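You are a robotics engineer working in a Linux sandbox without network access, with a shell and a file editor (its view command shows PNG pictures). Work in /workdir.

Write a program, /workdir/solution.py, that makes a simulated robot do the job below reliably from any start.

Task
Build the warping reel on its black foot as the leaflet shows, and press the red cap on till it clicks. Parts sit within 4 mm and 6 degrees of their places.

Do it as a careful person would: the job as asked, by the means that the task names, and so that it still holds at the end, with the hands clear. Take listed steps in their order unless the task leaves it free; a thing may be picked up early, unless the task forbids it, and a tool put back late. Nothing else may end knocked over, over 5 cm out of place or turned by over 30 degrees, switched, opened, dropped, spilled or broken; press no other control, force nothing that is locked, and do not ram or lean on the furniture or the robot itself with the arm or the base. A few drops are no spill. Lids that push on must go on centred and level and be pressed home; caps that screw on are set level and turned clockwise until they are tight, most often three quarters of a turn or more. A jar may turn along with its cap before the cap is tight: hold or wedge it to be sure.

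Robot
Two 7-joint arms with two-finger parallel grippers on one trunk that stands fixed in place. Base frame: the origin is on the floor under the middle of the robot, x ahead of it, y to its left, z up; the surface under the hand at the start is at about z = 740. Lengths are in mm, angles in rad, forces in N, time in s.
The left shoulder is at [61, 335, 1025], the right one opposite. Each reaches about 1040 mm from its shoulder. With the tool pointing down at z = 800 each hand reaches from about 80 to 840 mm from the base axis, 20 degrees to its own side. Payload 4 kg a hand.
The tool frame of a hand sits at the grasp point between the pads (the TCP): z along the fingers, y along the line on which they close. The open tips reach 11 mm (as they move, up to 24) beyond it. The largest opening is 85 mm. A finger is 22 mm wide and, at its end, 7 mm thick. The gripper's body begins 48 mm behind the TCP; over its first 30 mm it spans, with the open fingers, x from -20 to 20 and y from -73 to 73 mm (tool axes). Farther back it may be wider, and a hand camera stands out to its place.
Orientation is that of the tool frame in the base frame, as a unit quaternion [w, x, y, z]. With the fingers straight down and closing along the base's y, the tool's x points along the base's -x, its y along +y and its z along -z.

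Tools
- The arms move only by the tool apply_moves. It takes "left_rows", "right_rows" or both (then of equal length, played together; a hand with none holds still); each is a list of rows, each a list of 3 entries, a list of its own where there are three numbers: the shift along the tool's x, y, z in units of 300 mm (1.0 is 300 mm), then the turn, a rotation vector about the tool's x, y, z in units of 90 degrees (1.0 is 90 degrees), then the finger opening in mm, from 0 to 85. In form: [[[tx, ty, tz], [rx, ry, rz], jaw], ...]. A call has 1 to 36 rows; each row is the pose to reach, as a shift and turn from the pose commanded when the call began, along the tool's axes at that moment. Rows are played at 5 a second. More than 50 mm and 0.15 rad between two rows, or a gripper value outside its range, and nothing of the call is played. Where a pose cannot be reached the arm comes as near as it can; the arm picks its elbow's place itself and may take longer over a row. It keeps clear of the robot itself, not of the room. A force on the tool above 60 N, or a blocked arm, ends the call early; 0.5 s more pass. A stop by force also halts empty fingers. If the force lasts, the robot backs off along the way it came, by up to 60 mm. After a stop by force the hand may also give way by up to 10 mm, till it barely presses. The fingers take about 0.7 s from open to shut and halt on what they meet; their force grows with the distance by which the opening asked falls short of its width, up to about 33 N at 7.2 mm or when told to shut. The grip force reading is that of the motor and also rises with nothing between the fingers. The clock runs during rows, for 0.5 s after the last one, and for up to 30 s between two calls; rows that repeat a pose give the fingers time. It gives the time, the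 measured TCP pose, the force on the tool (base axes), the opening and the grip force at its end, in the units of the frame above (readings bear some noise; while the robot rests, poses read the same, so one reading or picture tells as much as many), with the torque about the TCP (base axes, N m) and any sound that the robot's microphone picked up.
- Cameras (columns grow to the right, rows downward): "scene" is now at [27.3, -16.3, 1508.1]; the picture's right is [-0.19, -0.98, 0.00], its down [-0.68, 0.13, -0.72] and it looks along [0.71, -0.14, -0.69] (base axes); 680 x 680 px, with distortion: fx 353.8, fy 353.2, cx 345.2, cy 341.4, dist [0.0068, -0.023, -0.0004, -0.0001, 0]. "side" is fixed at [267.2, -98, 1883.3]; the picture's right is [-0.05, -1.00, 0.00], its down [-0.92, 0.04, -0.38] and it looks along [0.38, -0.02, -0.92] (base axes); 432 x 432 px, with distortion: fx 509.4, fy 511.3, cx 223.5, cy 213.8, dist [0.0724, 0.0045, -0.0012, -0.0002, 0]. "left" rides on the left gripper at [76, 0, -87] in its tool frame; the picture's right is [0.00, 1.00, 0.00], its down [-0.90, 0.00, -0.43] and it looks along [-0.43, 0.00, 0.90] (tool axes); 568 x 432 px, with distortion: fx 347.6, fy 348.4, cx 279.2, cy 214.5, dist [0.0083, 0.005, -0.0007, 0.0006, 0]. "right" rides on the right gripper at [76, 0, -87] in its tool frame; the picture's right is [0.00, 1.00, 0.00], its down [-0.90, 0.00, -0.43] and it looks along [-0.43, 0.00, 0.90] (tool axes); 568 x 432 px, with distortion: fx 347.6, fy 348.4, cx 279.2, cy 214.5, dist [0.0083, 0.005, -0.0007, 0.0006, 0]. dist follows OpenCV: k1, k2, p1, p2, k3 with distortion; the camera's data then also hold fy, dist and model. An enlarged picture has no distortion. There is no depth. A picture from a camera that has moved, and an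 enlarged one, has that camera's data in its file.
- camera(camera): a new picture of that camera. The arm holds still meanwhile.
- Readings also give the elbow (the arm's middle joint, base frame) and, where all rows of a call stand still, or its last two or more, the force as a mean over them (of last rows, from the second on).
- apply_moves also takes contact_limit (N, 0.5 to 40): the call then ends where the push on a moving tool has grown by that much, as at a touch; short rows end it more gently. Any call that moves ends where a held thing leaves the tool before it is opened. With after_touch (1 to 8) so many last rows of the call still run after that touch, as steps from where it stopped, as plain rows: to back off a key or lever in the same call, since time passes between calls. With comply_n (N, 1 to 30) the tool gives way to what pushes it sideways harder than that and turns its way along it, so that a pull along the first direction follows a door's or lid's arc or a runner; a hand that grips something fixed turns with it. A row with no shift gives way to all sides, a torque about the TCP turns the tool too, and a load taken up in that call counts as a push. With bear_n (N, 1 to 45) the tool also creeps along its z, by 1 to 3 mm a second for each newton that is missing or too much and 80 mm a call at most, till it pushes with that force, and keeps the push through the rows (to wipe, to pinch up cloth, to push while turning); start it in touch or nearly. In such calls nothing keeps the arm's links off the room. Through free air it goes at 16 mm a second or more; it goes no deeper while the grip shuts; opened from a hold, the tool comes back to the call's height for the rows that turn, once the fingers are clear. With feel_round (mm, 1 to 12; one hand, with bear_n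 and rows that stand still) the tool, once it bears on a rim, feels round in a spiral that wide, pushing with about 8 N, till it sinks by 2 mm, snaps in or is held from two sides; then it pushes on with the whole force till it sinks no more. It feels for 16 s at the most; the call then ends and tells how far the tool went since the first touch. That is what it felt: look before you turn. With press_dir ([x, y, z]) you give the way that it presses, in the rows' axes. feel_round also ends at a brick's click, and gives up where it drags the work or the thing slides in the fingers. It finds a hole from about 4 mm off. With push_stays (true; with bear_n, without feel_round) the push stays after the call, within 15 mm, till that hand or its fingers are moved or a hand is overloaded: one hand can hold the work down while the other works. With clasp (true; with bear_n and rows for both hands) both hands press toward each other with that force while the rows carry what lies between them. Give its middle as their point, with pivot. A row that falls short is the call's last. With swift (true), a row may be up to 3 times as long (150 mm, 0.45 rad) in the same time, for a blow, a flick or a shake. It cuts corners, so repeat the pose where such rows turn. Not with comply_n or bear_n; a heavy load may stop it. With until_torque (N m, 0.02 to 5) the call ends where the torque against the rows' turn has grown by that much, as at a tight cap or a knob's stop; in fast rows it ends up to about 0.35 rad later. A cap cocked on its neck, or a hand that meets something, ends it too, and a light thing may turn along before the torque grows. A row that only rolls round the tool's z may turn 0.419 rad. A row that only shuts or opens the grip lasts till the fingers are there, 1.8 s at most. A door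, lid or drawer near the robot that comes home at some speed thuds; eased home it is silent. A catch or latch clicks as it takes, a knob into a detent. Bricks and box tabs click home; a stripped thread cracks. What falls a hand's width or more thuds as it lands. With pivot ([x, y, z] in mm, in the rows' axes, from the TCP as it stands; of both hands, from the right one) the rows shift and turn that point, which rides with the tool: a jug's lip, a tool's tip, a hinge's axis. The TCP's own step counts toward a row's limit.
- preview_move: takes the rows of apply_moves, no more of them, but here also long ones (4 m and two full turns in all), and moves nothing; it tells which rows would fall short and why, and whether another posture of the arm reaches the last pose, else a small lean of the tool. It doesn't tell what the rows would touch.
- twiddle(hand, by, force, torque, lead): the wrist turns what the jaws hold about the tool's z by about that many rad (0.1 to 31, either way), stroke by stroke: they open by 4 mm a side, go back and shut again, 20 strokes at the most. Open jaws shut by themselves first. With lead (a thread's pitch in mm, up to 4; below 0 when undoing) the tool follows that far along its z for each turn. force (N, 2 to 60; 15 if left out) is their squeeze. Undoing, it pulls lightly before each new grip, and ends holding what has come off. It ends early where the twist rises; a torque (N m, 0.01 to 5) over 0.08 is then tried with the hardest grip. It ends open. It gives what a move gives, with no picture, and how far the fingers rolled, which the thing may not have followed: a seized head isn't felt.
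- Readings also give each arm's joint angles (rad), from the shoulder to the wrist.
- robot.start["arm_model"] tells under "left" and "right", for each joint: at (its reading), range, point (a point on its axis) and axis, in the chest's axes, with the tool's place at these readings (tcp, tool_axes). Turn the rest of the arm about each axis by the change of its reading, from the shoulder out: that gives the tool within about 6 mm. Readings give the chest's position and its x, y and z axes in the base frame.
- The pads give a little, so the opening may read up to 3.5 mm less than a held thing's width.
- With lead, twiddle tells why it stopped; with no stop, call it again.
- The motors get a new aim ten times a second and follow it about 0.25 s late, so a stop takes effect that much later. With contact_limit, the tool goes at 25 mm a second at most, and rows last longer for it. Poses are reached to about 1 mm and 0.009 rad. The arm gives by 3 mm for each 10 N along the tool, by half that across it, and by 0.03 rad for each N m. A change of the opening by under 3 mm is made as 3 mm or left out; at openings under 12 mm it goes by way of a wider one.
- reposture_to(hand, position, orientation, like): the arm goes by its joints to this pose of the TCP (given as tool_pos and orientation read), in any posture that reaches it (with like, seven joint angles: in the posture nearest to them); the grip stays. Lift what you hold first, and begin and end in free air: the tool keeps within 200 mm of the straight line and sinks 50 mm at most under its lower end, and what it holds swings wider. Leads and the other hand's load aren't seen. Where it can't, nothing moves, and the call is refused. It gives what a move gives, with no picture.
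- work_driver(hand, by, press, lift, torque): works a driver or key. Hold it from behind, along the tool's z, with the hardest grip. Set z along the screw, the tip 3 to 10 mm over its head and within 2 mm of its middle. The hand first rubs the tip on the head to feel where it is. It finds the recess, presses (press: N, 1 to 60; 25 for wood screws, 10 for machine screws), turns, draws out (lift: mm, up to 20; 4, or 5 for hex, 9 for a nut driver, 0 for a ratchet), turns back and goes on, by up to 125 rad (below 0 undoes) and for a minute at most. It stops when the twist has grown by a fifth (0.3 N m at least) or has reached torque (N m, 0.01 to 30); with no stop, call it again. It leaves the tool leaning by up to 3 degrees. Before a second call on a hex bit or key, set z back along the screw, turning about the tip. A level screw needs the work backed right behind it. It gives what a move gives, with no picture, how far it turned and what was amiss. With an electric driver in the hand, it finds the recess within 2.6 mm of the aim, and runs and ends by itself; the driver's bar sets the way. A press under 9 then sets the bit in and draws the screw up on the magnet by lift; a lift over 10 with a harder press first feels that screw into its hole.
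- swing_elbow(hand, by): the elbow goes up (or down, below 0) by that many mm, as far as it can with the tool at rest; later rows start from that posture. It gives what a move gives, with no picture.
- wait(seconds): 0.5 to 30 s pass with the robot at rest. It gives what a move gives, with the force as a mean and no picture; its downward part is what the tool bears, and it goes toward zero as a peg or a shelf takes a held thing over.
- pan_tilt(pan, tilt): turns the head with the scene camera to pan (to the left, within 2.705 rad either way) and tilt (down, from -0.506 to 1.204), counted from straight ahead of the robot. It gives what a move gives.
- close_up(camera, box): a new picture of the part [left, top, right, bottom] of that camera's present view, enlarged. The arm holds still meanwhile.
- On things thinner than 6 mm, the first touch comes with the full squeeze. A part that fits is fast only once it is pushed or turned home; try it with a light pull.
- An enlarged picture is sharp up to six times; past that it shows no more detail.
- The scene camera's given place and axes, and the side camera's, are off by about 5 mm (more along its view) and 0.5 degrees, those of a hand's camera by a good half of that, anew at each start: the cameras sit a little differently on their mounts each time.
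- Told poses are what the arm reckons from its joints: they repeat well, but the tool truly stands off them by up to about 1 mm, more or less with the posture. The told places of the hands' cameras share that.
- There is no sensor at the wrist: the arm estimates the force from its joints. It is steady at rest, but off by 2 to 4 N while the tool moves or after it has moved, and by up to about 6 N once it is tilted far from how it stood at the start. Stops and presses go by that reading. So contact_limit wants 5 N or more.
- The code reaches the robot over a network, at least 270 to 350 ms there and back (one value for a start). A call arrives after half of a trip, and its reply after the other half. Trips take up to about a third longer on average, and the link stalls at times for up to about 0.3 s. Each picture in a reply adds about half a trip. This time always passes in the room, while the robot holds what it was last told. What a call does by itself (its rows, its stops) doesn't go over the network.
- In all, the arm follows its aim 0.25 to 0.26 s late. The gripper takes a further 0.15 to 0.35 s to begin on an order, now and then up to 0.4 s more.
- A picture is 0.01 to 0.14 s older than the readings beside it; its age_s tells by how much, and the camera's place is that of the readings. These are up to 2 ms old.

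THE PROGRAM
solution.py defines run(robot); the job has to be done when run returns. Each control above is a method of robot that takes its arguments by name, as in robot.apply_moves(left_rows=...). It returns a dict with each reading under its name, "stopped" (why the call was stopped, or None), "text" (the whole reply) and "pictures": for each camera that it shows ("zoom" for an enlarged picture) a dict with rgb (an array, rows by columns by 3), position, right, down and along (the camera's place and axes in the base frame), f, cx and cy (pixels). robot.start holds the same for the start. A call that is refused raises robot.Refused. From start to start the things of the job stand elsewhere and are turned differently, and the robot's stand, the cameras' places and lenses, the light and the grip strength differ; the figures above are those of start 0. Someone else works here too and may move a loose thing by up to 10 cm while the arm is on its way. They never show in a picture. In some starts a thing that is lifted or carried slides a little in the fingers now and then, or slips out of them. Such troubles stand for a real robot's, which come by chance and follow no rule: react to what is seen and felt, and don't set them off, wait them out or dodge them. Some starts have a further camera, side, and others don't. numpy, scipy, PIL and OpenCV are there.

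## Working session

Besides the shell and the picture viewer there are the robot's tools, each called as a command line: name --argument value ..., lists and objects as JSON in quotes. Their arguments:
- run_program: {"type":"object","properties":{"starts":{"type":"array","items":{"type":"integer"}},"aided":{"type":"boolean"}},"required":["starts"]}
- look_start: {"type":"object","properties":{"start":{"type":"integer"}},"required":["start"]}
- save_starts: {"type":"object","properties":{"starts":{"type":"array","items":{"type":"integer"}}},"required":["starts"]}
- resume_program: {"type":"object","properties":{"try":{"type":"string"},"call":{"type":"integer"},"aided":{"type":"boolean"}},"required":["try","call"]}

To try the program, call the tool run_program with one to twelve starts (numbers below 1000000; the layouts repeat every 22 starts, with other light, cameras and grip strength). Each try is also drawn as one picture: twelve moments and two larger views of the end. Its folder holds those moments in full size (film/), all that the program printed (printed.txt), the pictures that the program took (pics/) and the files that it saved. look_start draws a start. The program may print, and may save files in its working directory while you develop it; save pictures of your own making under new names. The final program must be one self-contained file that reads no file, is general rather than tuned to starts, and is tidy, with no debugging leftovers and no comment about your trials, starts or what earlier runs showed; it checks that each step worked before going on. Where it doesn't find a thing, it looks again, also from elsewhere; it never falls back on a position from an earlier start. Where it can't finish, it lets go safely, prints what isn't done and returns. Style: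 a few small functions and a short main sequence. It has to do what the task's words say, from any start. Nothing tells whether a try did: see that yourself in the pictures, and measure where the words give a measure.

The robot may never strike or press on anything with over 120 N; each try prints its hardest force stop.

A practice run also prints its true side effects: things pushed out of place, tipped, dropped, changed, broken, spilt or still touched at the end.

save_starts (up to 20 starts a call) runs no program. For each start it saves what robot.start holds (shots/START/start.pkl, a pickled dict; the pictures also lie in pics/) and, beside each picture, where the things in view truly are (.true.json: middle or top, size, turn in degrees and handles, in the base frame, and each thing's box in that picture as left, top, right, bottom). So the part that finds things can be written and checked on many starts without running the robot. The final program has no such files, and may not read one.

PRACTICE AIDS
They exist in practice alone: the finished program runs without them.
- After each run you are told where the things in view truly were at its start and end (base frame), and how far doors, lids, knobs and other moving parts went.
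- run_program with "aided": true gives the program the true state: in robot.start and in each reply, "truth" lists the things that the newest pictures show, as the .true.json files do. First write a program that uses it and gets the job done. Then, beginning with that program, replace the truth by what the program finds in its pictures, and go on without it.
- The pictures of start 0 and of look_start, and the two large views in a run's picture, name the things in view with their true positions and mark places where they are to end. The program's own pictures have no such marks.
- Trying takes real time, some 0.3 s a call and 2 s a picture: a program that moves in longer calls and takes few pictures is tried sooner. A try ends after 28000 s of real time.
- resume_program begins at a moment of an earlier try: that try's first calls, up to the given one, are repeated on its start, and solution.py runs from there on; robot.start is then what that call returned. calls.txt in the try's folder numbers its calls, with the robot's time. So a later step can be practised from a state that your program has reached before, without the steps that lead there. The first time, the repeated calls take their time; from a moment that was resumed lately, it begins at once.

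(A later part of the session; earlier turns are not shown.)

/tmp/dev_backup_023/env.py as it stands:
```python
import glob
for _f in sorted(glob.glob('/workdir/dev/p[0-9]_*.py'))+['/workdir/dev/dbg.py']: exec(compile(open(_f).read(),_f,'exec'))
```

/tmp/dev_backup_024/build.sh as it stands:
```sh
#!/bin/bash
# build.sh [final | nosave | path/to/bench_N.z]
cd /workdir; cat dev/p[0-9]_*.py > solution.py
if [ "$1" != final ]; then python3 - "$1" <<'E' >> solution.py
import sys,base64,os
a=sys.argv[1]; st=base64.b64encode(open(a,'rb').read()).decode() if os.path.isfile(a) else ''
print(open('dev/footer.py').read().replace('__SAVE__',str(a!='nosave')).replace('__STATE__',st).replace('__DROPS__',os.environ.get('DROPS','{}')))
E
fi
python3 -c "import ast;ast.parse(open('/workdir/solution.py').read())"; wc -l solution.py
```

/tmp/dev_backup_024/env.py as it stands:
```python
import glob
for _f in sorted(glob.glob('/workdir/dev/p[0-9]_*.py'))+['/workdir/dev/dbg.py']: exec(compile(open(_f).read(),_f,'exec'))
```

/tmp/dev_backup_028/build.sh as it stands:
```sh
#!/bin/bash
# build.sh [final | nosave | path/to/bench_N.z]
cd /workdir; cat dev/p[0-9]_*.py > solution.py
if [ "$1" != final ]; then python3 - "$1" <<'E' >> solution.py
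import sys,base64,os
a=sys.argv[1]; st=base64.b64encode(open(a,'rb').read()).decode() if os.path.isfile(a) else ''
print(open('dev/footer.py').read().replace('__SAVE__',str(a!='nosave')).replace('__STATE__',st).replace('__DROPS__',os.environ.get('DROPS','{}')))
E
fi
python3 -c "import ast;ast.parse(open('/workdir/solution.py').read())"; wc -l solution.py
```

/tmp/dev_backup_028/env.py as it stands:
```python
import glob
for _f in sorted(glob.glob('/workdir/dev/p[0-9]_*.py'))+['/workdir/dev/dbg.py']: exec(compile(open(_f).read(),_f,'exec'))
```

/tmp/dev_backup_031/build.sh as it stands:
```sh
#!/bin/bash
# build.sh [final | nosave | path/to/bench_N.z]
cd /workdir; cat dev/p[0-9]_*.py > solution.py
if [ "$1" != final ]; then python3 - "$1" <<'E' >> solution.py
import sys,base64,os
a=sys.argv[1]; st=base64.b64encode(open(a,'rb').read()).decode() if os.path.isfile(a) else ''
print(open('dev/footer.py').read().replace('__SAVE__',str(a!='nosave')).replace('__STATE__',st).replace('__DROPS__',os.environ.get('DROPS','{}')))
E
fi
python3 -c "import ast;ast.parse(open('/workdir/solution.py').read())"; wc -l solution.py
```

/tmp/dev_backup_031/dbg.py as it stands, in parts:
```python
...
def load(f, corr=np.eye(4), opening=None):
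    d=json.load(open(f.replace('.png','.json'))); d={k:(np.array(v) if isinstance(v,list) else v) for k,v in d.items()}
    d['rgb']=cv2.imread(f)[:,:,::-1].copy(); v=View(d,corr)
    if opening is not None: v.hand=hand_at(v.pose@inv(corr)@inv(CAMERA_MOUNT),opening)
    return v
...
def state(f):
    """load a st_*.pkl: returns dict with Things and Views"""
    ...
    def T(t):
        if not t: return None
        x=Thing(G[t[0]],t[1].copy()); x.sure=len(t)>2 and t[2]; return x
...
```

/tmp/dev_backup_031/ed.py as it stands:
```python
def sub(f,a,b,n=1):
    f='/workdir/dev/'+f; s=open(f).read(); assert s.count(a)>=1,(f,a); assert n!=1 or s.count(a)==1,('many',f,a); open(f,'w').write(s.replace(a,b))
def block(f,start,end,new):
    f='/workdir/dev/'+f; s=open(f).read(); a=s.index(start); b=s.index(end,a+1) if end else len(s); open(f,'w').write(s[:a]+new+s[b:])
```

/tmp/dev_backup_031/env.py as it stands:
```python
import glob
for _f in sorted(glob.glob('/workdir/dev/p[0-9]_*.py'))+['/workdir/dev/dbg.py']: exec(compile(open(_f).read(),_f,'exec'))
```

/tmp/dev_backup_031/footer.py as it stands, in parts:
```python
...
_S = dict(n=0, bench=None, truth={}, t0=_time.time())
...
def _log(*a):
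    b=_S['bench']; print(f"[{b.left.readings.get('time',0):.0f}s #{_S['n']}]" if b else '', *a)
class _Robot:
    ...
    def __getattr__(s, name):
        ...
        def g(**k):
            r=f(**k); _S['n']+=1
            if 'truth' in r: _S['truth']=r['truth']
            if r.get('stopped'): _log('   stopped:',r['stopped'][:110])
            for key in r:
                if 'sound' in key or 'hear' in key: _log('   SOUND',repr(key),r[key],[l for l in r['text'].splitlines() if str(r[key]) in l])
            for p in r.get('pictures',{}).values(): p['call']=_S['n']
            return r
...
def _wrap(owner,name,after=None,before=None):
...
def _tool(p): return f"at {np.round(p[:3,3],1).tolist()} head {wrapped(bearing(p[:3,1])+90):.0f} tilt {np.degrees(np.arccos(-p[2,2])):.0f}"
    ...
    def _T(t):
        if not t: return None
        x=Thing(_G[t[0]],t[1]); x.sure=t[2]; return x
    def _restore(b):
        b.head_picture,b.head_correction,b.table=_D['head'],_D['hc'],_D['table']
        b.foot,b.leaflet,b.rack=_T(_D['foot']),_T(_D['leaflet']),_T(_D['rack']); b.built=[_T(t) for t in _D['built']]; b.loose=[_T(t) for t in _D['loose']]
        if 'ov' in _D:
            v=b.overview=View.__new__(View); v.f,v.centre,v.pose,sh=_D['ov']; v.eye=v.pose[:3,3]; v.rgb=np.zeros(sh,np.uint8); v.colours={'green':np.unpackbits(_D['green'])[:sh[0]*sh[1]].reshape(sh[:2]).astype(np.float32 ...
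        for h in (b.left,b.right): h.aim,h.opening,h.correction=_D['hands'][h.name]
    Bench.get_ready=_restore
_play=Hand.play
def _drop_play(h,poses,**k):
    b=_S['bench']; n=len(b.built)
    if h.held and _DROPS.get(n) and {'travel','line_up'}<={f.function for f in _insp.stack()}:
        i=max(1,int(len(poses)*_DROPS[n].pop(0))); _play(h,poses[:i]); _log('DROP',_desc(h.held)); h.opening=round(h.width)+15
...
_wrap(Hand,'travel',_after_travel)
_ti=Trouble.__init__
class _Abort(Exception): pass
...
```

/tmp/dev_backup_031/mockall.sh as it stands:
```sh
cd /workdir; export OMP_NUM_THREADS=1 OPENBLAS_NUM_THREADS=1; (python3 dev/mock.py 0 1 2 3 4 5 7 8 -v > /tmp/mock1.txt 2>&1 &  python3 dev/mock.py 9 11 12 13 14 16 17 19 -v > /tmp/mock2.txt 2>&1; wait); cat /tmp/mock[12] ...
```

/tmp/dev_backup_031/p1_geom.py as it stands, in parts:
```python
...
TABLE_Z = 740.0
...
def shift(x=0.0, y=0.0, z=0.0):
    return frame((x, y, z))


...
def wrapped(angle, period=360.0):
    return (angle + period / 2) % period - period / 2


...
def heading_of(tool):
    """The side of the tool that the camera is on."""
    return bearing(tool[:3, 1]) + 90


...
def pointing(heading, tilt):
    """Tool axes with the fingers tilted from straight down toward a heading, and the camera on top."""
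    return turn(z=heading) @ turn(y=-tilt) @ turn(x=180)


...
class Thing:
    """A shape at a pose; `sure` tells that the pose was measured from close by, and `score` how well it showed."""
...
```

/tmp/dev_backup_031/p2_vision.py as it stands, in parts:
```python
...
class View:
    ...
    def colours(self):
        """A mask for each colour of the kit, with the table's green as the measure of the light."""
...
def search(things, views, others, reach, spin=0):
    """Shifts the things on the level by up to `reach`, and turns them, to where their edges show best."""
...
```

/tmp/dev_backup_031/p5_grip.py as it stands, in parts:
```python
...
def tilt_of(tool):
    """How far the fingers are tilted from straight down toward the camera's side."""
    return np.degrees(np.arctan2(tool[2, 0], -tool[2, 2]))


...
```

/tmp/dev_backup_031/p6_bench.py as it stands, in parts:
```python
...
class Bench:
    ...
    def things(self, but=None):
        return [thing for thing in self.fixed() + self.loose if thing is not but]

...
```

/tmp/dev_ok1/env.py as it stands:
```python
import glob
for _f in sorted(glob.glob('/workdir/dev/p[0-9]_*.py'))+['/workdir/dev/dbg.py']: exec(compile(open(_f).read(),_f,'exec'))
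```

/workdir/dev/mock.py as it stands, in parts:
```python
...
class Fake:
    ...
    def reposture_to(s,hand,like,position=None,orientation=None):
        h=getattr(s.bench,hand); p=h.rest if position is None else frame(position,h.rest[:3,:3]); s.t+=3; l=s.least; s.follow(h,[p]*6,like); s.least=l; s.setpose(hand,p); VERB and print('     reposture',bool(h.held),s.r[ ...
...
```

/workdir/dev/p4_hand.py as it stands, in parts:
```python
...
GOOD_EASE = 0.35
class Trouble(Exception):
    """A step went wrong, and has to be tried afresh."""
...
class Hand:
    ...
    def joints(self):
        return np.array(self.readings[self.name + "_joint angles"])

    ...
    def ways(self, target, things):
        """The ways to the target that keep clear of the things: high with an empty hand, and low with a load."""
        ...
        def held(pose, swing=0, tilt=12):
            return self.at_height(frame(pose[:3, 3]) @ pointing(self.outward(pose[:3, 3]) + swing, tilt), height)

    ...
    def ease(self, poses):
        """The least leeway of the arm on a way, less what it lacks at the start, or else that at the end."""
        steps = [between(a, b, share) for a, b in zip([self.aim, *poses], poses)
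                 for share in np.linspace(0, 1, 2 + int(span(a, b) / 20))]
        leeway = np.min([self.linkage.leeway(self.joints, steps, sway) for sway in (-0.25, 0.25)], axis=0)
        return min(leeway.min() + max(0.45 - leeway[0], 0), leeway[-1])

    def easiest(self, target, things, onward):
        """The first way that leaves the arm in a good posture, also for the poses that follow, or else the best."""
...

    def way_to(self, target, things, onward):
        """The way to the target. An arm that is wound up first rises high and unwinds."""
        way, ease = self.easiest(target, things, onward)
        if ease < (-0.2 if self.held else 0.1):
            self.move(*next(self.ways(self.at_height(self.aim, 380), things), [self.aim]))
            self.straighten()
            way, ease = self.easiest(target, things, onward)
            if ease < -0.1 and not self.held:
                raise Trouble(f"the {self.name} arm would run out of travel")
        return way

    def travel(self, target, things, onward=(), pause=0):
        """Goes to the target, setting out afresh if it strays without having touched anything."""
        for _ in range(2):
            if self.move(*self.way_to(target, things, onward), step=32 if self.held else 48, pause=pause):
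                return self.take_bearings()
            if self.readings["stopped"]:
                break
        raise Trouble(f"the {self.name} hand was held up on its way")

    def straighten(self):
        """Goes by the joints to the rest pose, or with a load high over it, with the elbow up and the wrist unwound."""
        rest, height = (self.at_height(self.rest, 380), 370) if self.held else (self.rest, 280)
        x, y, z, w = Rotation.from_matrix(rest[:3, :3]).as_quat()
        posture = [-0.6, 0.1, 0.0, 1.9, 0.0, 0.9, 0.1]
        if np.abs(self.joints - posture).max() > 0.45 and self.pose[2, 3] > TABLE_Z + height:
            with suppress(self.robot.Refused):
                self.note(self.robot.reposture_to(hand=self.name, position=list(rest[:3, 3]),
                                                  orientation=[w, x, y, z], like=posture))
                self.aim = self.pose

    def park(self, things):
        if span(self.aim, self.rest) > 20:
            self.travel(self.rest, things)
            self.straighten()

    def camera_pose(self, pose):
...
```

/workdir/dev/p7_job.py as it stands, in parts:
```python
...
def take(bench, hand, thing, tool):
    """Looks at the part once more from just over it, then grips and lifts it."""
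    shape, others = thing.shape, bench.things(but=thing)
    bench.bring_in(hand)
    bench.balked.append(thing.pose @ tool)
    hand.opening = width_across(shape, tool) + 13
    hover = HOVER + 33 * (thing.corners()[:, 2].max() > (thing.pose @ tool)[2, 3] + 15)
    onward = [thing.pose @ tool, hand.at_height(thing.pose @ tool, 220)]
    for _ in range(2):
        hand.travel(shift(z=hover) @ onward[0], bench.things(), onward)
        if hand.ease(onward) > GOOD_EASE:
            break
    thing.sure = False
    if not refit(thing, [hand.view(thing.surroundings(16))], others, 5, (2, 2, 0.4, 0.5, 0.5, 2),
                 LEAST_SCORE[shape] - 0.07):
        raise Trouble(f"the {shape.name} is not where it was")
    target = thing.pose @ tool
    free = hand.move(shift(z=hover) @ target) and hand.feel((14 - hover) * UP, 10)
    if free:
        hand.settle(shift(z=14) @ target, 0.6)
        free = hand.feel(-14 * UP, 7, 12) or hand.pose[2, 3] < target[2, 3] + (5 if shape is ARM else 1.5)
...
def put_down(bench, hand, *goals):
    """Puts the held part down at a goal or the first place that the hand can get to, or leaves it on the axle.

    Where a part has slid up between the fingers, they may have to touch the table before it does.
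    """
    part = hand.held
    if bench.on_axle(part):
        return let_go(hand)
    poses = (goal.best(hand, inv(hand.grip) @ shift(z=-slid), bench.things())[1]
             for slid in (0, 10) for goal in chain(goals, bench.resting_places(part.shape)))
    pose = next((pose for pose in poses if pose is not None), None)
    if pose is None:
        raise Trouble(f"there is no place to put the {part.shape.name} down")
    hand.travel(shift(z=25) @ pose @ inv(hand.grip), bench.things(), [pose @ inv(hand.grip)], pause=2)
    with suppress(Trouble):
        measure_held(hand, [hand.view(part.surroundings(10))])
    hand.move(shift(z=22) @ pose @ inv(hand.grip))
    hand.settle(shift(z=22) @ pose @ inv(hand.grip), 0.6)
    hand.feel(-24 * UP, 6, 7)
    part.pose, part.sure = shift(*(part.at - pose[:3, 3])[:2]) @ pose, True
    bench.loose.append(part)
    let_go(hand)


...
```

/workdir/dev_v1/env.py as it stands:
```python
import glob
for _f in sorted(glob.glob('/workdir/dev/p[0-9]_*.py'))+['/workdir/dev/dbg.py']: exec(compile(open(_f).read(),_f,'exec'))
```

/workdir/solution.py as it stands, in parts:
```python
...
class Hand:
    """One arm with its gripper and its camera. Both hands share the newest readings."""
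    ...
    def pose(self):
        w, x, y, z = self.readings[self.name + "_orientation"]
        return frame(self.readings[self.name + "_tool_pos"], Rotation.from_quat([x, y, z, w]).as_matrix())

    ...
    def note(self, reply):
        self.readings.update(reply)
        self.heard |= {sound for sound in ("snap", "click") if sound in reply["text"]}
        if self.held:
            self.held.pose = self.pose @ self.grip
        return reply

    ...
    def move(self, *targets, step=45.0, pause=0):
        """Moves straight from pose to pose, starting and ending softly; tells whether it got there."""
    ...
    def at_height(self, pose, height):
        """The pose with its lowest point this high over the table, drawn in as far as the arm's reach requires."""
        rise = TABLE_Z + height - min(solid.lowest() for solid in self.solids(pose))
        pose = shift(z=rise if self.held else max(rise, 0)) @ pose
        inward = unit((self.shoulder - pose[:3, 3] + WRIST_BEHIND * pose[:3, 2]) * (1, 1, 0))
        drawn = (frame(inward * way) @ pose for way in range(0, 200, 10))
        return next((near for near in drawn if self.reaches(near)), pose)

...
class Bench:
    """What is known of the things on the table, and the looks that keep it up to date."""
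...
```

```bash
cd /workdir; cat > dev/mkstate.py <<'E'
# mkstate.py START st.pkl survey_st.pkl CALL out.z [hand rise]
exec(open('/workdir/dev/env.py').read())
import sys,zlib
n,st,sv,call,out=sys.argv[1:6]
d=pickle.load(open(st,'rb')); s=state(sv); v=s['views'][0]
start=pickle.load(open(f'/workdir/shots/{n}/start.pkl','rb'))
small=lambda p:{k:(np.zeros(v.shape,np.uint8) if k=='rgb' else v) for k,v in p.items()}
start['pictures']={k:small(p) for k,p in start['pictures'].items()}; start.pop('truth',None)
hp=sorted(glob.glob(os.path.dirname(st)+'/pics/*_scene.json')); hp=[f for f in hp if not os.path.basename(f).startswith('000')][0]
head={k:(np.array(x) if isinstance(x,list) else x) for k,x in json.load(open(hp)).items()}; head['rgb']=np.zeros((680,680,3),np.uint8)
D=dict(green=np.packbits(v.colours['green']>0),ov=(v.f,v.centre,v.pose,v.rgb.shape),start=start,head=head,hc=pickle.load(open(sv,'rb'))['views'][0][1],table=d['table'],
  **{k:d[k] for k in ('foot','leaflet','rack','built','loose')},hands={k:(None,85,h[3]) for k,h in d['hands'].items()},n=int(call))
if len(sys.argv)>6:
    D['held']=(sys.argv[6],d['thing']+(True,),float(sys.argv[7])); D['loose']=[t for t in D['loose'] if norm(t[1][:3,3]-d['thing'][1][:3,3])>10]
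open(out,'wb').write(zlib.compress(pickle.dumps(D))); print(hp,len(D['built']),len(D['loose']))
E
python3 - <<'E'
s=open('/workdir/dev/footer.py').read()
s=s.replace("""        for h in (b.left,b.right): h.aim,h.opening,h.correction=_D['hands'][h.name]
""","""        for h in (b.left,b.right):
            h.aim,h.opening,h.correction=_D['hands'][h.name]
            if h.aim is None: h.aim=h.pose
        if 'held' in _D:
            h=getattr(b,_D['held'][0]); h.held=_T(_D['held'][1]); h.held.pose=shift(z=_D['held'][2])@h.held.pose; h.grip=inv(h.pose)@h.held.pose; h.opening=0; b.begun=len(b.built)+1
""")
s=s.replace("_ti=Trouble.__init__","_wrap(Hand,'straighten',lambda r,h:h.held and _log('   STRAIGHTENED loaded',_tool(h.pose),h.joints.tolist(),h.width))\n_ti=Trouble.__init__")
open('/workdir/dev/footer.py','w').write(s)
E
r=runs/031_start234; python3 dev/mkstate.py 234 $r/st_113_take.pkl $r/st_102_scan_CAP.pkl 119 /tmp/s234.z left 45
r=runs/031_start244; python3 dev/mkstate.py 244 $r/st_331_scan_CAP.pkl $r/st_327_scan_CAP.pkl 327 /tmp/s244.z
dev/build.sh /tmp/s234.z
```

```text
runs/031_start234/pics/009_scene.json 2 6
runs/031_start244/pics/009_scene.json 9 1
2106 solution.py
```

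resume_program --try "031_start234" --call 119

```text
start 234: the program ran to its end; ended at 492 s after 42 calls; force stops 0; side effects: wr arm1 is still touched; picture: runs/032_start234/film.png
truly, at the start (base frame, mm): reel foot middle [692.0, -118.0, 841.0], turned -45.0 degrees; cross arm middle [714.0, 106.0, 755.0], turned 0.0 degrees; cross arm middle [714.0, 162.0, 755.0], turned 0.0 degrees; cross arm middle [713.0, 218.0, 755.0], turned 0.0 degrees; cross arm middle [713.0, 274.0, 755.0], turned 0.0 degrees; reel stave middle [710.0, -330.0, 824.0], turned -90.0 degrees; reel stave middle [710.0, -390.0, 824.0], turned -90.0 degrees; reel stave middle [768.0, -330.0, 824.0], turned -90.0 degrees; reel stave middle [768.0, -390.0, 824.0], turned -90.0 degrees; white bearing ring middle [711.0, -451.0, 748.0], turned -21.0 degrees; red end cap middle [817.0, -364.0, 749.0], turned -86.0 degrees
truly, at the end (base frame, mm): reel foot middle [692.0, -118.0, 841.0], turned -45.0 degrees; cross arm middle [691.0, -119.0, 783.0], turned -80.0 degrees; cross arm middle [483.0, -195.0, 815.0], turned -16.0 degrees; cross arm middle [713.0, 218.0, 755.0], turned 0.0 degrees; cross arm middle [713.0, 274.0, 755.0], turned 0.0 degrees; reel stave middle [710.0, -330.0, 824.0], turned -90.0 degrees; reel stave middle [710.0, -390.0, 824.0], turned -90.0 degrees; reel stave middle [768.0, -330.0, 824.0], turned -90.0 degrees; reel stave middle [768.0, -390.0, 824.0], turned -90.0 degrees; white bearing ring middle [692.0, -118.0, 770.0], turned -52.0 degrees; red end cap middle [817.0, -364.0, 749.0], turned -86.0 degrees; stave rack middle [700.0, -360.0, 752.0], turned -90.0 degrees
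4s #151]    MISSED left [ 86.4  -8.6 -95.6] [-7.4 -6.  16.5] [1.733, 1.456, 1.988, 1.454, 1.642, -1.492, -3.061] at [416.5, -199.2, 792.5] head 0 tilt 35 9
[464s #151] TROUBLE the left hand was held up on its way
[464s #151]    CPU travel 6.7
[464s #151]    travel left [-0.54, -0.54, -0.54, -0.54, -0.54, -0.54, -0.56, -0.55, -0.54, -0.54, -0.54, -0.54, -0.54, -0.55, -0.55, -0.54, -0.54, -0.54, -0.54, -0.54, -0.54, -0.54, -0.54, -0.54, -0.54, -0.6, -0.54, -0.54, -0.54, -0.54, -0.54, -0.54, -0.59, -0.54, -0.54, -0.54, -0.54, -0.54, -0.54, -0.54, -0.54, -0.54, -0.54, -0.6, -0.54, -0.54, -0.54, -0.54, -0.54, -0.54, -0.59, -0.54, -0.54, -0.54, -0.54, -0.54, -0.54, -0.54, -0.54, -0.53, -0.55, -0.57, -0.54, -0.54, -0.54, -0.54, -0.54, -0.54, -0.56, -0.54, -0.54, -0.54] now -0.15 [1.733, 1.456, 1.988, 1.454, 1.642, -1.492, -3.061]
the left hand was held up on its way
[470s #153]    MISSED left [-109.7    9.1  198.7] [-0.2  0.   0.4] [1.721, 1.436, 2.028, 1.429, 1.646, -1.536, -3.058] at [432.4, -189.7, 1167.9] head -18 tilt 29 9
[470s #153]    STRAIGHTENED loaded at [431.6, -190.4, 940.7] head -18 tilt 29 [1.721, 1.436, 2.028, 1.429, 1.646, -1.536, -3.058] 26.1
[478s #155]    MISSED left [-230.9   59.3   12.5] [-12.   -5.3  24.1] [1.78, 1.51, 1.803, 1.538, 1.627, -1.293, -3.06] at [601.7, -98.1, 983.5] head 10 tilt 35 32
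[485s #157]    MISSED left [-130.2    9.9  231.7] [0. 0. 0.] [1.74, 1.511, 2.002, 1.489, 1.6, -1.492, -3.063] at [432.2, -187.7, 1166.6] head -17 tilt 29 15
[485s #157]    STRAIGHTENED loaded at [431.7, -187.0, 900.6] head -17 tilt 29 [1.74, 1.511, 2.002, 1.489, 1.6, -1.492, -3.063] 26.1
[492s #159]    MISSED left [-230.9   53.3   13.9] [-12.  -5.  23.] [1.794, 1.487, 1.766, 1.567, 1.646, -1.248, -3.058] at [601.7, -98.1, 983.5] head 10 tilt 35 30
[492s #159] TROUBLE the left hand was held up on its way
[492s #159]    CPU travel 15.2
[492s #159]    travel left [-0.53, -0.53, -0.53, -0.53, -0.53, -0.55, -0.55, -0.53, -0.53, -0.53, -0.53, -0.53, -0.53, -0.54, -0.53, -0.53, -0.53, -0.53, -0.53, -0.53, -0.53, -0.53, -0.53, -0.54, -0.56, -0.54, -0.54, -0.54, -0.54, -0.54, -0.53, -0.54, -0.54, -0.54, -0.54, -0.54, -0.54, -0.54, -0.54, -0.54, -0.54, -0.57, -0.54, -0.54, -0.54, -0.54, -0.54, -0.54, -0.54, -0.54, -0.54, -0.54, -0.54, -0.54, -0.53, -0.53, -0.54, -0.53, -0.53, -0.54, -0.56, -0.54, -0.54, -0.54, -0.54, -0.54, -0.53, -0.54, -0.54, -0.54, -0.54, -0.54] now -0.0 [1.794, 1.487, 1.766, 1.567, 1.646, -1.248, -3.058]
[492s #159] END wall 801 cpu 61
```

```bash
cd /workdir; grep "^\[" runs/032_start234/printed.txt | cut -c1-190 | head -30; python3 - <<'E'
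import pickle
st=pickle.load(open('/workdir/shots/234/start.pkl','rb'))
print(st['arm_model']['left']['range'], st['arm_model']['left']['at'])
E
```

```text
[355s #120]    STRAIGHTENED loaded at [659.3, 161.4, 1148.4] head 1 tilt 35 [1.155, 0.646, 1.497, 1.325, 2.368, -1.119, -2.93] 26.1
[367s #122]    MISSED left [  92.4 -160.3   64.1] [ 3.8 -0.  -4.4] [1.569, 1.557, 1.878, 1.766, 1.599, -1.26, -3.058] at [437.4, -168.0, 857.5] head 2 tilt 35 36
[377s #124]    MISSED left [-13.7 -18.7  -9.3] [-0.   0.1 -0. ] [1.253, 1.321, 2.642, 1.33, 1.559, -2.049, -3.063] at [545.6, -4.8, 1147.7] head 7 tilt 35 21
[377s #124]    STRAIGHTENED loaded at [526.8, 11.6, 1147.6] head 7 tilt 35 [1.253, 1.321, 2.642, 1.33, 1.559, -2.049, -3.063] 26.1
[393s #127]    MISSED left [ 50.3   0.4 -73.1] [-7.9 -7.3 18.1] [1.763, 1.506, 1.944, 1.48, 1.604, -1.471, -3.054] at [416.5, -199.2, 792.5] head 0 tilt 35 24
[393s #127] TROUBLE the left hand was held up on its way
[393s #127]    CPU travel 13.0
[393s #127]    travel left [-0.71, -0.85, -0.71, -0.88, -0.71, -0.88, -0.71, -0.77, -0.8, -0.71, -0.73, -0.76, -0.87, -0.72, -0.77, -0.8, -0.72, -0.74, -0.72, -1.16, -0.72, -0.97, -0.73, -0.
[399s #129]    MISSED left [-118.8   11.1  226.4] [-0.2 -0.1  0.4] [1.758, 1.44, 1.963, 1.443, 1.658, -1.497, -3.054] at [415.7, -199.0, 1172.4] head -19 tilt 27 16
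[399s #129]    STRAIGHTENED loaded at [413.8, -199.4, 916.5] head -20 tilt 27 [1.758, 1.44, 1.963, 1.443, 1.658, -1.497, -3.054] 26.1
[405s #131]    MISSED left [-242.5    5.5  -43.3] [-12.6  -6.6  25.9] [1.763, 1.461, 1.871, 1.475, 1.658, -1.393, -3.058] at [644.1, -154.4, 983.5] head 10 tilt 35 27
[412s #133]    MISSED left [-118.6    9.9  224.9] [ 0. -0. -0.] [1.737, 1.452, 1.977, 1.435, 1.644, -1.503, -3.061] at [424.8, -197.5, 1171.0] head -19 tilt 28 16
[412s #133]    STRAIGHTENED loaded at [424.9, -196.9, 916.6] head -19 tilt 28 [1.737, 1.452, 1.977, 1.435, 1.644, -1.503, -3.061] 26.1
[418s #135]    MISSED left [-235.5    6.5  -37.4] [-12.8  -6.2  25.2] [1.714, 1.567, 2.021, 1.471, 1.525, -1.522, -3.061] at [644.1, -154.4, 983.5] head 10 tilt 35 27
[418s #135] TROUBLE the left hand was held up on its way
[418s #135]    CPU travel 11.2
[418s #135]    travel left [-0.53, -0.53, -0.53, -0.53, -0.53, -0.53, -0.53, -0.53, -0.53, -0.53, -0.53, -0.54, -0.53, -0.53, -0.53, -0.53, -0.53, -0.53, -0.53, -0.53, -0.53, -0.53, -0.53, -
[425s #137]    MISSED left [-116.1    7.7  214.9] [ 0.1 -0.   0. ] [1.702, 1.484, 2.049, 1.421, 1.59, -1.56, -3.065] at [433.9, -197.0, 1169.3] head -19 tilt 28 16
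[425s #137]    STRAIGHTENED loaded at [433.9, -196.2, 924.9] head -19 tilt 28 [1.702, 1.484, 2.049, 1.421, 1.59, -1.56, -3.065] 26.1
[432s #139]    MISSED left [-253.8   68.8   -6.4] [-12.3  -5.9  24.2] [1.761, 1.511, 1.817, 1.515, 1.614, -1.319, -3.06] at [632.8, -87.3, 983.5] head 10 tilt 35 31
[438s #141]    MISSED left [-131.7    9.1  241.1] [-0. -0.  0.] [1.737, 1.478, 1.934, 1.471, 1.63, -1.438, -3.063] at [435.8, -191.1, 1168.3] head -18 tilt 29 13
[438s #141]    STRAIGHTENED loaded at [435.9, -190.6, 893.4] head -18 tilt 29 [1.737, 1.478, 1.934, 1.471, 1.63, -1.438, -3.063] 26.1
[445s #143]    MISSED left [-252.9   66.    -5.1] [-12.3  -5.6  23.7] [1.761, 1.536, 1.847, 1.531, 1.588, -1.339, -3.058] at [632.8, -87.3, 983.5] head 10 tilt 35 30
[445s #143] TROUBLE the left hand was held up on its way
[445s #143]    CPU travel 13.8
[445s #143]    travel left [-0.54, -0.54, -0.54, -0.54, -0.54, -0.53, -0.57, -0.54, -0.54, -0.54, -0.54, -0.54, -0.54, -0.55, -0.54, -0.54, -0.54, -0.54, -0.54, -0.54, -0.54, -0.54, -0.54, -
[450s #145]    MISSED left [-133.5    8.8  241.3] [ 0.1 -0.1  0. ] [1.73, 1.515, 1.976, 1.485, 1.59, -1.473, -3.063] at [436.8, -188.1, 1167.1] head -17 tilt 29 15
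[450s #145]    STRAIGHTENED loaded at [437.0, -188.2, 891.2] head -17 tilt 29 [1.73, 1.515, 1.976, 1.485, 1.59, -1.473, -3.063] 26.1
[454s #147]    MISSED left [ 71.4  -9.2 -68.8] [-7.1 -5.9 15.8] [1.733, 1.517, 1.974, 1.487, 1.59, -1.471, -3.065] at [416.5, -199.2, 792.5] head 0 tilt 35 7
[459s #149]    MISSED left [-120.     9.2  213.8] [-0.2 -0.1  0.7] [1.733, 1.442, 1.974, 1.449, 1.656, -1.482, -3.061] at [435.5, -189.3, 1167.5] head -17 tilt 29 16
[[-3.05433, 3.05433], [-2.19911, 2.19911], [-3.05433, 3.05433], [0.03491, 2.53073], [-3.05433, 3.05433], [-2.04204, 2.04204], [-3.05433, 3.05433]] [0.44995, 0.4098, -0.23021, 1.20567, 0.09093, 1.53606, 2.47645]
```

```bash
cd /workdir; sed -n '118,130p' runs/032_start234/calls.txt | cut -c1-300; grep -l -i "refus" runs/*/calls.txt | head; grep -c reposture runs/031*/calls.txt
```

```text
118 345.9 s apply_moves
119 347.8 s apply_moves
120 355.1 s apply_moves
121 365.8 s apply_moves
122 367.0 s wait
123 375.4 s apply_moves
124 376.7 s wait
125 388.1 s apply_moves
126 391.4 s apply_moves
127 392.8 s wait
128 397.8 s apply_moves
129 399.2 s wait
130 403.7 s apply_moves
runs/031_start227/calls.txt:8
runs/031_start231/calls.txt:10
runs/031_start234/calls.txt:5
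runs/031_start244/calls.txt:9
runs/031_start247/calls.txt:8
runs/031_start252/calls.txt:8
runs/031_start253/calls.txt:15
runs/031_start26/calls.txt:9
```

```bash
cd /workdir; cat dev/p[0-9]_*.py > solution.py; python3 - <<'E' >> solution.py
import base64
print("_STATE='"+base64.b64encode(open('/tmp/s234.z','rb').read()).decode()+"'")
print('''
import pickle,zlib,base64
def run(robot):
    D=pickle.loads(zlib.decompress(base64.b64decode(_STATE)))
    class R:
        start={**D['start'],**{k:v for k,v in robot.start.items() if k!='pictures'}}
        def __getattr__(s,n): return getattr(robot,n)
    b=Bench(R()); h=b.left; h.opening=0
    def rep(tag,p,like):
        x,y,z,w=Rotation.from_matrix(p[:3,:3]).as_quat(); t=h.readings['time']
        try:
            h.note(robot.reposture_to(hand='left',position=list(p[:3,3]),orientation=[w,x,y,z],**({'like':like} if like else {})))
            h.aim=h.pose; print(tag,'OK',h.pose[:3,3].round(),h.joints.tolist(),h.width,h.readings['time']-t); return True
        except robot.Refused as e: print(tag,'REFUSED',e)
    h.move(shift(z=330)@h.aim); print(h.pose[:3,3],h.joints.tolist())
    like=[-0.6,0.1,0.0,1.9,0.0,0.9,0.1]
    rep('rest+170',shift(z=170)@h.rest,like) or rep('rest+80',shift(z=80)@h.rest,like) or rep('rest',h.rest,like) or rep('same',h.aim,[0,0.4,0,1.3,0,0.9,0]) or rep('same any',h.aim,None)
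''')
E
```

```text
(no output)
```

resume_program --try "031_start234" --call 119

```text
start 234: the program ran to its end; ended at 364 s after 2 calls; force stops 0; side effects: none; picture: runs/033_start234/film.png
truly, at the start (base frame, mm): reel foot middle [692.0, -118.0, 841.0], turned -45.0 degrees; cross arm middle [714.0, 106.0, 755.0], turned 0.0 degrees; cross arm middle [714.0, 162.0, 755.0], turned 0.0 degrees; cross arm middle [713.0, 218.0, 755.0], turned 0.0 degrees; cross arm middle [713.0, 274.0, 755.0], turned 0.0 degrees; reel stave middle [710.0, -330.0, 824.0], turned -90.0 degrees; reel stave middle [710.0, -390.0, 824.0], turned -90.0 degrees; reel stave middle [768.0, -330.0, 824.0], turned -90.0 degrees; reel stave middle [768.0, -390.0, 824.0], turned -90.0 degrees; white bearing ring middle [711.0, -451.0, 748.0], turned -21.0 degrees; red end cap middle [817.0, -364.0, 749.0], turned -86.0 degrees
truly, at the end (base frame, mm): reel foot middle [692.0, -118.0, 841.0], turned -45.0 degrees; cross arm middle [691.0, -119.0, 783.0], turned -80.0 degrees; cross arm middle [711.0, 162.0, 755.0], turned 0.0 degrees; cross arm middle [713.0, 218.0, 755.0], turned 0.0 degrees; cross arm middle [713.0, 274.0, 755.0], turned 0.0 degrees; reel stave middle [710.0, -330.0, 824.0], turned -90.0 degrees; reel stave middle [710.0, -390.0, 824.0], turned -90.0 degrees; reel stave middle [768.0, -330.0, 824.0], turned -90.0 degrees; reel stave middle [768.0, -390.0, 824.0], turned -90.0 degrees; white bearing ring middle [692.0, -118.0, 770.0], turned -52.0 degrees; red end cap middle [817.0, -364.0, 749.0], turned -86.0 degrees
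[ 658.9  162.1 1141.6] [1.161, 0.649, 1.496, 1.346, 2.363, -1.101, -2.923]
rest+170 OK [ 400.  560. 1200.] [-0.55, 0.044, 0.068, 1.356, -0.026, 1.475, 0.096] 0.0 13.600000000000023
```

```bash
cd /workdir; sed -i 's/h.move(shift(z=330)@h.aim); print(h.pose\[:3,3\],h.joints.tolist())/print(h.width); h.move(shift(z=335)@h.aim,step=40); print(h.pose[:3,3],h.joints.tolist(),h.width,h.readings["stopped"])/' solution.py; tail -5 solution.py
```

```text
        except robot.Refused as e: print(tag,'REFUSED',e)
    print(h.width); h.move(shift(z=335)@h.aim,step=40); print(h.pose[:3,3],h.joints.tolist(),h.width,h.readings["stopped"])
    like=[-0.6,0.1,0.0,1.9,0.0,0.9,0.1]
    rep('rest+170',shift(z=170)@h.rest,like) or rep('rest+80',shift(z=80)@h.rest,like) or rep('rest',h.rest,like) or rep('same',h.aim,[0,0.4,0,1.3,0,0.9,0]) or rep('same any',h.aim,None)
```

resume_program --try "031_start234" --call 119

```text
start 234: the program ran to its end; ended at 359 s after 2 calls; force stops 0; side effects: none; picture: runs/034_start234/film.png
truly, at the start (base frame, mm): reel foot middle [692.0, -118.0, 841.0], turned -45.0 degrees; cross arm middle [714.0, 106.0, 755.0], turned 0.0 degrees; cross arm middle [714.0, 162.0, 755.0], turned 0.0 degrees; cross arm middle [713.0, 218.0, 755.0], turned 0.0 degrees; cross arm middle [713.0, 274.0, 755.0], turned 0.0 degrees; reel stave middle [710.0, -330.0, 824.0], turned -90.0 degrees; reel stave middle [710.0, -390.0, 824.0], turned -90.0 degrees; reel stave middle [768.0, -330.0, 824.0], turned -90.0 degrees; reel stave middle [768.0, -390.0, 824.0], turned -90.0 degrees; white bearing ring middle [711.0, -451.0, 748.0], turned -21.0 degrees; red end cap middle [817.0, -364.0, 749.0], turned -86.0 degrees
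truly, at the end (base frame, mm): reel foot middle [692.0, -118.0, 841.0], turned -45.0 degrees; cross arm middle [691.0, -119.0, 783.0], turned -80.0 degrees; cross arm middle [712.0, 162.0, 755.0], turned 1.0 degrees; cross arm middle [713.0, 218.0, 755.0], turned 0.0 degrees; cross arm middle [713.0, 274.0, 755.0], turned 0.0 degrees; reel stave middle [710.0, -330.0, 824.0], turned -90.0 degrees; reel stave middle [710.0, -390.0, 824.0], turned -90.0 degrees; reel stave middle [768.0, -330.0, 824.0], turned -90.0 degrees; reel stave middle [768.0, -390.0, 824.0], turned -90.0 degrees; white bearing ring middle [692.0, -118.0, 770.0], turned -52.0 degrees; red end cap middle [817.0, -364.0, 749.0], turned -86.0 degrees
26.1
[658.4 161.9 898.2] [0.983, 0.754, 0.953, 1.801, 2.026, -0.412, -2.573] 0.0 stopped in row 5 (left hand): the held thing left the tool; the commanded pose is now the measured one
rest+170 OK [ 400.  560. 1200.] [-0.435, 0.044, 0.192, 1.356, -0.03, 1.482, 0.096] 0.0 9.400000000000034
```

```bash
cd /workdir; python3 - <<'E'
s=open('/workdir/dev/footer.py').read()
s=s.replace("""            r=f(**k); _S['n']+=1
""","""            try: r=f(**k)
            except s._r.Refused as e: _log('   REFUSED',name,str(e)[:200]); raise
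            _S['n']+=1
""")
open('/workdir/dev/footer.py','w').write(s)
E
dev/build.sh /tmp/s234.z; cat >> solution.py <<'E'
def _exp(h):
    robot=h.robot
    def rep(tag,p,like):
        x,y,z,w=Rotation.from_matrix(p[:3,:3]).as_quat(); t=h.readings['time']
        try:
            h.note(robot.reposture_to(hand='left',position=list(p[:3,3]),orientation=[w,x,y,z],**({'like':like} if like else {})))
            h.aim=h.pose; print(tag,'OK',h.pose[:3,3].round(),h.joints.tolist(),h.width,h.readings['time']-t); return True
        except robot.Refused as e: print(tag,'REFUSED',p[:3,3])
    print(h.pose[:3,3],h.joints.tolist(),h.width)
    like=[-0.6,0.1,0.0,1.9,0.0,0.9,0.1]
    rep('raised',h.at_height(h.rest,380),like) or rep('rest+170',shift(z=170)@h.rest,like) or rep('rest+80',shift(z=80)@h.rest,like) or rep('rest',h.rest,like) or rep('same',h.aim,[0,0.4,0,1.3,0,0.9,0]) or rep('same any',h.aim,None)
    raise _Abort()
Hand.straighten=_exp
E
```

```text
2108 solution.py
```

resume_program --try "031_start234" --call 119

```text
start 234: the program ran to its end; ended at 359 s after 7 calls; force stops 0; side effects: wr arm1 is still touched; picture: runs/035_start234/film.png
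truly, at the start (base frame, mm): reel foot middle [692.0, -118.0, 841.0], turned -45.0 degrees; cross arm middle [714.0, 106.0, 755.0], turned 0.0 degrees; cross arm middle [714.0, 162.0, 755.0], turned 0.0 degrees; cross arm middle [713.0, 218.0, 755.0], turned 0.0 degrees; cross arm middle [713.0, 274.0, 755.0], turned 0.0 degrees; reel stave middle [710.0, -330.0, 824.0], turned -90.0 degrees; reel stave middle [710.0, -390.0, 824.0], turned -90.0 degrees; reel stave middle [768.0, -330.0, 824.0], turned -90.0 degrees; reel stave middle [768.0, -390.0, 824.0], turned -90.0 degrees; white bearing ring middle [711.0, -451.0, 748.0], turned -21.0 degrees; red end cap middle [817.0, -364.0, 749.0], turned -86.0 degrees
truly, at the end (base frame, mm): reel foot middle [692.0, -118.0, 841.0], turned -45.0 degrees; cross arm middle [691.0, -119.0, 783.0], turned -80.0 degrees; cross arm middle [713.0, 163.0, 1130.0], turned 1.0 degrees; cross arm middle [713.0, 218.0, 755.0], turned 0.0 degrees; cross arm middle [713.0, 274.0, 755.0], turned 0.0 degrees; reel stave middle [710.0, -330.0, 824.0], turned -90.0 degrees; reel stave middle [710.0, -390.0, 824.0], turned -90.0 degrees; reel stave middle [768.0, -330.0, 824.0], turned -90.0 degrees; reel stave middle [768.0, -390.0, 824.0], turned -90.0 degrees; white bearing ring middle [692.0, -118.0, 770.0], turned -52.0 degrees; red end cap middle [817.0, -364.0, 749.0], turned -86.0 degrees; arm board middle [714.0, 190.0, 743.0], turned -90.0 degrees
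[ 659.4  160.7 1148.1] [1.155, 0.646, 1.494, 1.323, 2.37, -1.117, -2.934] 26.1
[356s #120]    REFUSED reposture_to it found no way there; nothing moved
raised REFUSED [ 400.          560.         1208.72037046]
[356s #120]    REFUSED reposture_to it found no way there; nothing moved
rest+170 REFUSED [ 400.  560. 1200.]
[356s #120]    REFUSED reposture_to it found no way there; nothing moved
rest+80 REFUSED [ 400.  560. 1110.]
[356s #120]    REFUSED reposture_to it found no way there; nothing moved
rest REFUSED [ 400.  560. 1030.]
[356s #120]    REFUSED reposture_to it found no way there; nothing moved
same REFUSED [ 658.8         162.5        1148.04313863]
same any OK [ 658.  162. 1148.] [1.159, 0.654, 1.515, 1.328, 2.353, -1.124, -2.918] 26.1 2.8000000000000114
[359s #121]    CPU travel 4.7
[359s #121]    travel left [-0.71, -0.85, -0.71, -0.88, -0.71, -0.88, -0.71, -0.77, -0.8, -0.71, -0.73, -0.76, -0.87, -0.72, -0.77, -0.8, -0.72, -0.74] now 0.14 [1.159, 0.654, 1.515, 1.328, 2.353, -1.124, -2.918]
[359s #121] END wall 24 cpu 5
```

```bash
cd /workdir; cat > /tmp/t22.py <<'E'
exec(open('/workdir/dev/env.py').read())
import zlib,time
D=pickle.loads(zlib.decompress(open('/tmp/s234.z','rb').read()))
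class R: start=D['start']
b=Bench(R()); T=lambda t:Thing(globals()[t[0]],t[1].copy())
b.foot,b.leaflet,b.rack=T(D['foot']),T(D['leaflet']),T(D['rack']); b.built=[T(t) for t in D['built']]; b.loose=[T(t) for t in D['loose']]
h=b.left; q=[0.733, 0.791, 0.532, 1.847, 1.585, -0.103, -2.082]
p=shift(658.9,162.5,817.9)@pointing(1,35); x,y,z,w=Rotation.from_matrix(p[:3,:3]).as_quat()
h.readings.update({'left_joint angles':q,'left_tool_pos':list(p[:3,3]),'left_orientation':[w,x,y,z],'left_gripper_width':26.1}); h.aim=p
h.held=T(D['held'][1]); h.held.pose=shift(z=45)@h.held.pose; h.grip=inv(p)@h.held.pose
target=shift(644.7,-155,983.1)@pointing(10,35); on=[shift(z=-180)@target]
tl=lambda p:f"{np.round(p[:3,3]).astype(int).tolist()} h{wrapped(heading_of(p)):.0f} t{tilt_of(p):.0f}"
if __name__=='__main__':
  for w in h.ways(target,b.things()): print(round(h.ease([*w,*on]),2),' | '.join(tl(p) for p in w[1:-2]))
E
python3 /tmp/t22.py
```

```text
-0.8 [659, 162, 988] h1 t35 | [645, -155, 988] h10 t35
-0.83 [659, 162, 988] h1 t35 | [652, 4, 1056] h-29 t12 | [645, -155, 988] h10 t35
-0.84 [659, 162, 988] h1 t35 | [659, 162, 1056] h-16 t12 | [591, -110, 1056] h-40 t12 | [645, -155, 988] h10 t35
-0.8 [659, 162, 988] h1 t35 | [652, 4, 988] h16 t35 | [645, -155, 988] h10 t35
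-0.8 [659, 162, 988] h1 t35 | [659, 162, 995] h29 t40 | [659, 162, 1062] h29 t10 | [591, -110, 1056] h-40 t12 | [645, -155, 988] h10 t35
-0.82 [659, 162, 988] h1 t35 | [652, 4, 988] h-74 t35 | [645, -155, 988] h10 t35
-0.88 [659, 162, 988] h1 t35 | [659, 162, 995] h-61 t40 | [659, 162, 1062] h-61 t10 | [591, -110, 1056] h-40 t12 | [645, -155, 988] h10 t35
-0.83 [659, 162, 1038] h1 t35 | [645, -155, 1038] h10 t35
-0.85 [659, 162, 1038] h1 t35 | [643, 9, 1106] h-29 t12 | [645, -155, 1038] h10 t35
-0.85 [659, 162, 1038] h1 t35 | [659, 162, 1106] h-16 t12 | [576, -97, 1106] h-40 t12 | [645, -155, 1038] h10 t35
-0.83 [659, 162, 1038] h1 t35 | [652, 4, 1038] h16 t35 | [645, -155, 1038] h10 t35
-0.83 [659, 162, 1038] h1 t35 | [659, 162, 1045] h29 t40 | [659, 162, 1112] h29 t10 | [576, -97, 1106] h-40 t12 | [645, -155, 1038] h10 t35
-0.84 [659, 162, 1038] h1 t35 | [652, 4, 1038] h-74 t35 | [645, -155, 1038] h10 t35
-0.87 [659, 162, 1038] h1 t35 | [659, 162, 1045] h-61 t40 | [659, 162, 1112] h-61 t10 | [576, -97, 1106] h-40 t12 | [645, -155, 1038] h10 t35
```

```bash
cd /workdir; cat > /tmp/e4.py <<'E'
from ed import *
block('p4_hand.py','    def way_to(','    def travel(','''    def has_way(self, target, things):
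        return any(self.ease(way) > 0 for way in islice(self.ways(target, things), 18))

    def way_to(self, target, things, onward):
        """The way to the target. An empty hand whose arm is wound up first unwinds it."""
        way, ease = self.easiest(target, things, onward)
        if ease < 0.1 and not self.held:
            self.unwind(things)
            way, ease = self.easiest(target, things, onward)
        if ease < -0.1:
            raise Trouble(f"the {self.name} arm would run out of travel")
        return way

''')
block('p4_hand.py','    def straighten(','    def park(','''    def straighten(self):
        """Goes to the rest pose by the joints, with the elbow up and the wrist unwound."""
        x, y, z, w = Rotation.from_matrix(self.rest[:3, :3]).as_quat()
        posture = [-0.6, 0.1, 0.0, 1.9, 0.0, 0.9, 0.1]
        if np.abs(self.joints - posture).max() > 0.45 and self.pose[2, 3] > TABLE_Z + 280:
            with suppress(self.robot.Refused):
                self.note(self.robot.reposture_to(hand=self.name, position=list(self.rest[:3, 3]),
                                                  orientation=[w, x, y, z], like=posture))
                self.aim = self.pose

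    def unwind(self, things):
        """Rises high over everything, and straightens the arm from there."""
        self.move(*next(self.ways(self.at_height(self.aim, 380), things), [self.aim]))
        self.straighten()

''')
block('p7_job.py','    onward = [thing.pose','    thing.sure = False','''    onward = [thing.pose @ tool, hand.at_height(thing.pose @ tool, 220)]
    hand.travel(shift(z=hover) @ onward[0], bench.things(), onward)
    if hand.ease(onward) < GOOD_EASE:
        hand.unwind(bench.things())
        hand.travel(shift(z=hover) @ onward[0], bench.things(), onward)
''')
sub('p7_job.py','''    pose = next((pose for pose in poses if pose is not None), None)
''','''    pose = next((pose for pose in poses
                 if pose is not None and hand.has_way(shift(z=25) @ pose @ inv(hand.grip), bench.things())), None)
''')
E
PYTHONPATH=dev python3 /tmp/e4.py; grep -h "travel" runs/0{28,31}*/printed.txt | python3 -c "
import sys,re
L=[]
for l in sys.stdin:
    m=re.search(r'travel (\w+) \[([-0-9., ]*)\] now ([-0-9.]+)',l)
    if m: e=[float(x) for x in m.group(2).split(',')]; L.append((max(e),len(e),float(m.group(3))))
print(sorted(L)[:25])"; dev/build.sh /tmp/s234.z; bash dev/mockall.sh | sed 's/R False[^]]*]/R/g'
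```

```text
[(-0.56, 26, -0.22), (-0.55, 36, -0.24), (-0.54, 28, -0.18), (-0.54, 36, -0.21), (0.21, 18, 0.64), (0.27, 18, 0.39), (0.3, 18, 0.4), (0.32, 18, 0.66), (0.35, 11, 0.49), (0.37, 3, 1.42), (0.38, 3, 0.81), (0.44, 2, 0.68), (0.44, 2, 0.68), (0.45, 2, 0.68), (0.45, 4, 1.33), (0.46, 2, 0.67), (0.46, 2, 0.69), (0.46, 18, 0.65), (0.48, 2, 1.64), (0.48, 4, 1.11), (0.48, 6, 0.63), (0.53, 2, 0.66), (0.53, 19, 0.87), (0.55, 2, 0.67), (0.56, 2, 0.67)]
2115 solution.py
R R 0: R 0.7 | 0.92 R 0.58 0.65 1.16 1.41 1.28 1.28 0.97 1.0 R 1.13 R    built 10 yaw -80 robot s 468 cpu 15
R R 1: 0.62 | R 0.36 R 0.7 R 0.53 R 1.29 1.55 1.32 1.43 0.8 R 0.89 R 1.23 R    built 10 yaw -65 robot s 494 cpu 21
R R 2: R 0.68 | 0.89 R 0.57 0.64 1.19 0.99 1.38 1.39 1.05 1.07 R 1.32 R    built 10 yaw 95 robot s 465 cpu 18
R R 3: 0.6 | 1.07 0.47 0.54 1.26 1.27 1.08 1.16 0.8 R 0.83 R 0.97 R    built 10 yaw -75 robot s 462 cpu 14
R R 4: 0.57 | 1.1 R 0.65 0.72 R 1.35 1.26 1.14 1.22 R 0.94 R 0.88 R 0.88 R    built 10 yaw -70 robot s 471 cpu 14
R R 5: 0.68 | 0.44 R 0.57 0.65 1.08 1.44 1.29 1.37 R 0.72 R 0.9 R 1.18 R    built 10 yaw -65 robot s 478 cpu 17
R R 7: R 0.48 | 0.49 R 0.56 0.63 R 1.21 1.43 1.23 1.31 R 1.09 0.7 R 0.69 R    built 10 yaw 105 robot s 474 cpu 19
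R R 8: 0.57 | 1.05 0.91 1.0 R 1.08 1.38 1.07 1.16 1.31 1.09 R 0.86 R    built 10 yaw -45 robot s 457 cpu 14
R R 9: 0.61 | 0.77 0.78 0.91 R 1.11 1.37 1.16 1.24 R 1.25 0.4 R 0.4 R    built 10 yaw -55 robot s 463 cpu 16
R R 11: 0.53 | 1.07 R 0.63 0.7 R 1.23 1.29 1.13 1.2 R 1.05 0.92 R 0.92 R    built 10 yaw -70 robot s 471 cpu 14
R R 12: R 0.59 | 0.59 R 0.58 R 0.52 R 1.49 1.5 1.28 1.56 R 0.52 R 0.7 R 0.74 R    built 10 yaw -80 robot s 508 cpu 29
R R 13: 0.59 | 0.41 R 0.51 0.58 1.09 1.44 1.3 1.37 0.31 R 0.3 R R -0.07    built 10 yaw -75 robot s 475 cpu 23
R R 14: R 0.68 | 0.58 0.57 0.65 1.2 0.98 1.24 1.31 1.01 1.04 R 1.09 R    built 10 yaw -80 robot s 476 cpu 22
R R 16: R 0.48 | 0.73 R 0.6 0.55 1.07 1.55 1.55 1.24 R R 0.47 R 0.68 R R 0.41 R    built 10 yaw -75 robot s 508 cpu 20
R R 17: 0.67 | 0.62 R 0.93 R the left arm would run out of travel
the left arm would run out of travel
0.31 R    built 2 yaw -60 robot s 213 cpu 28
R R 19: 0.65 | 0.44 R 0.54 1.01 R 1.06 1.41 1.19 1.27 1.11 R 0.63 R 0.63 R    built 10 yaw 125 robot s 463 cpu 24
```

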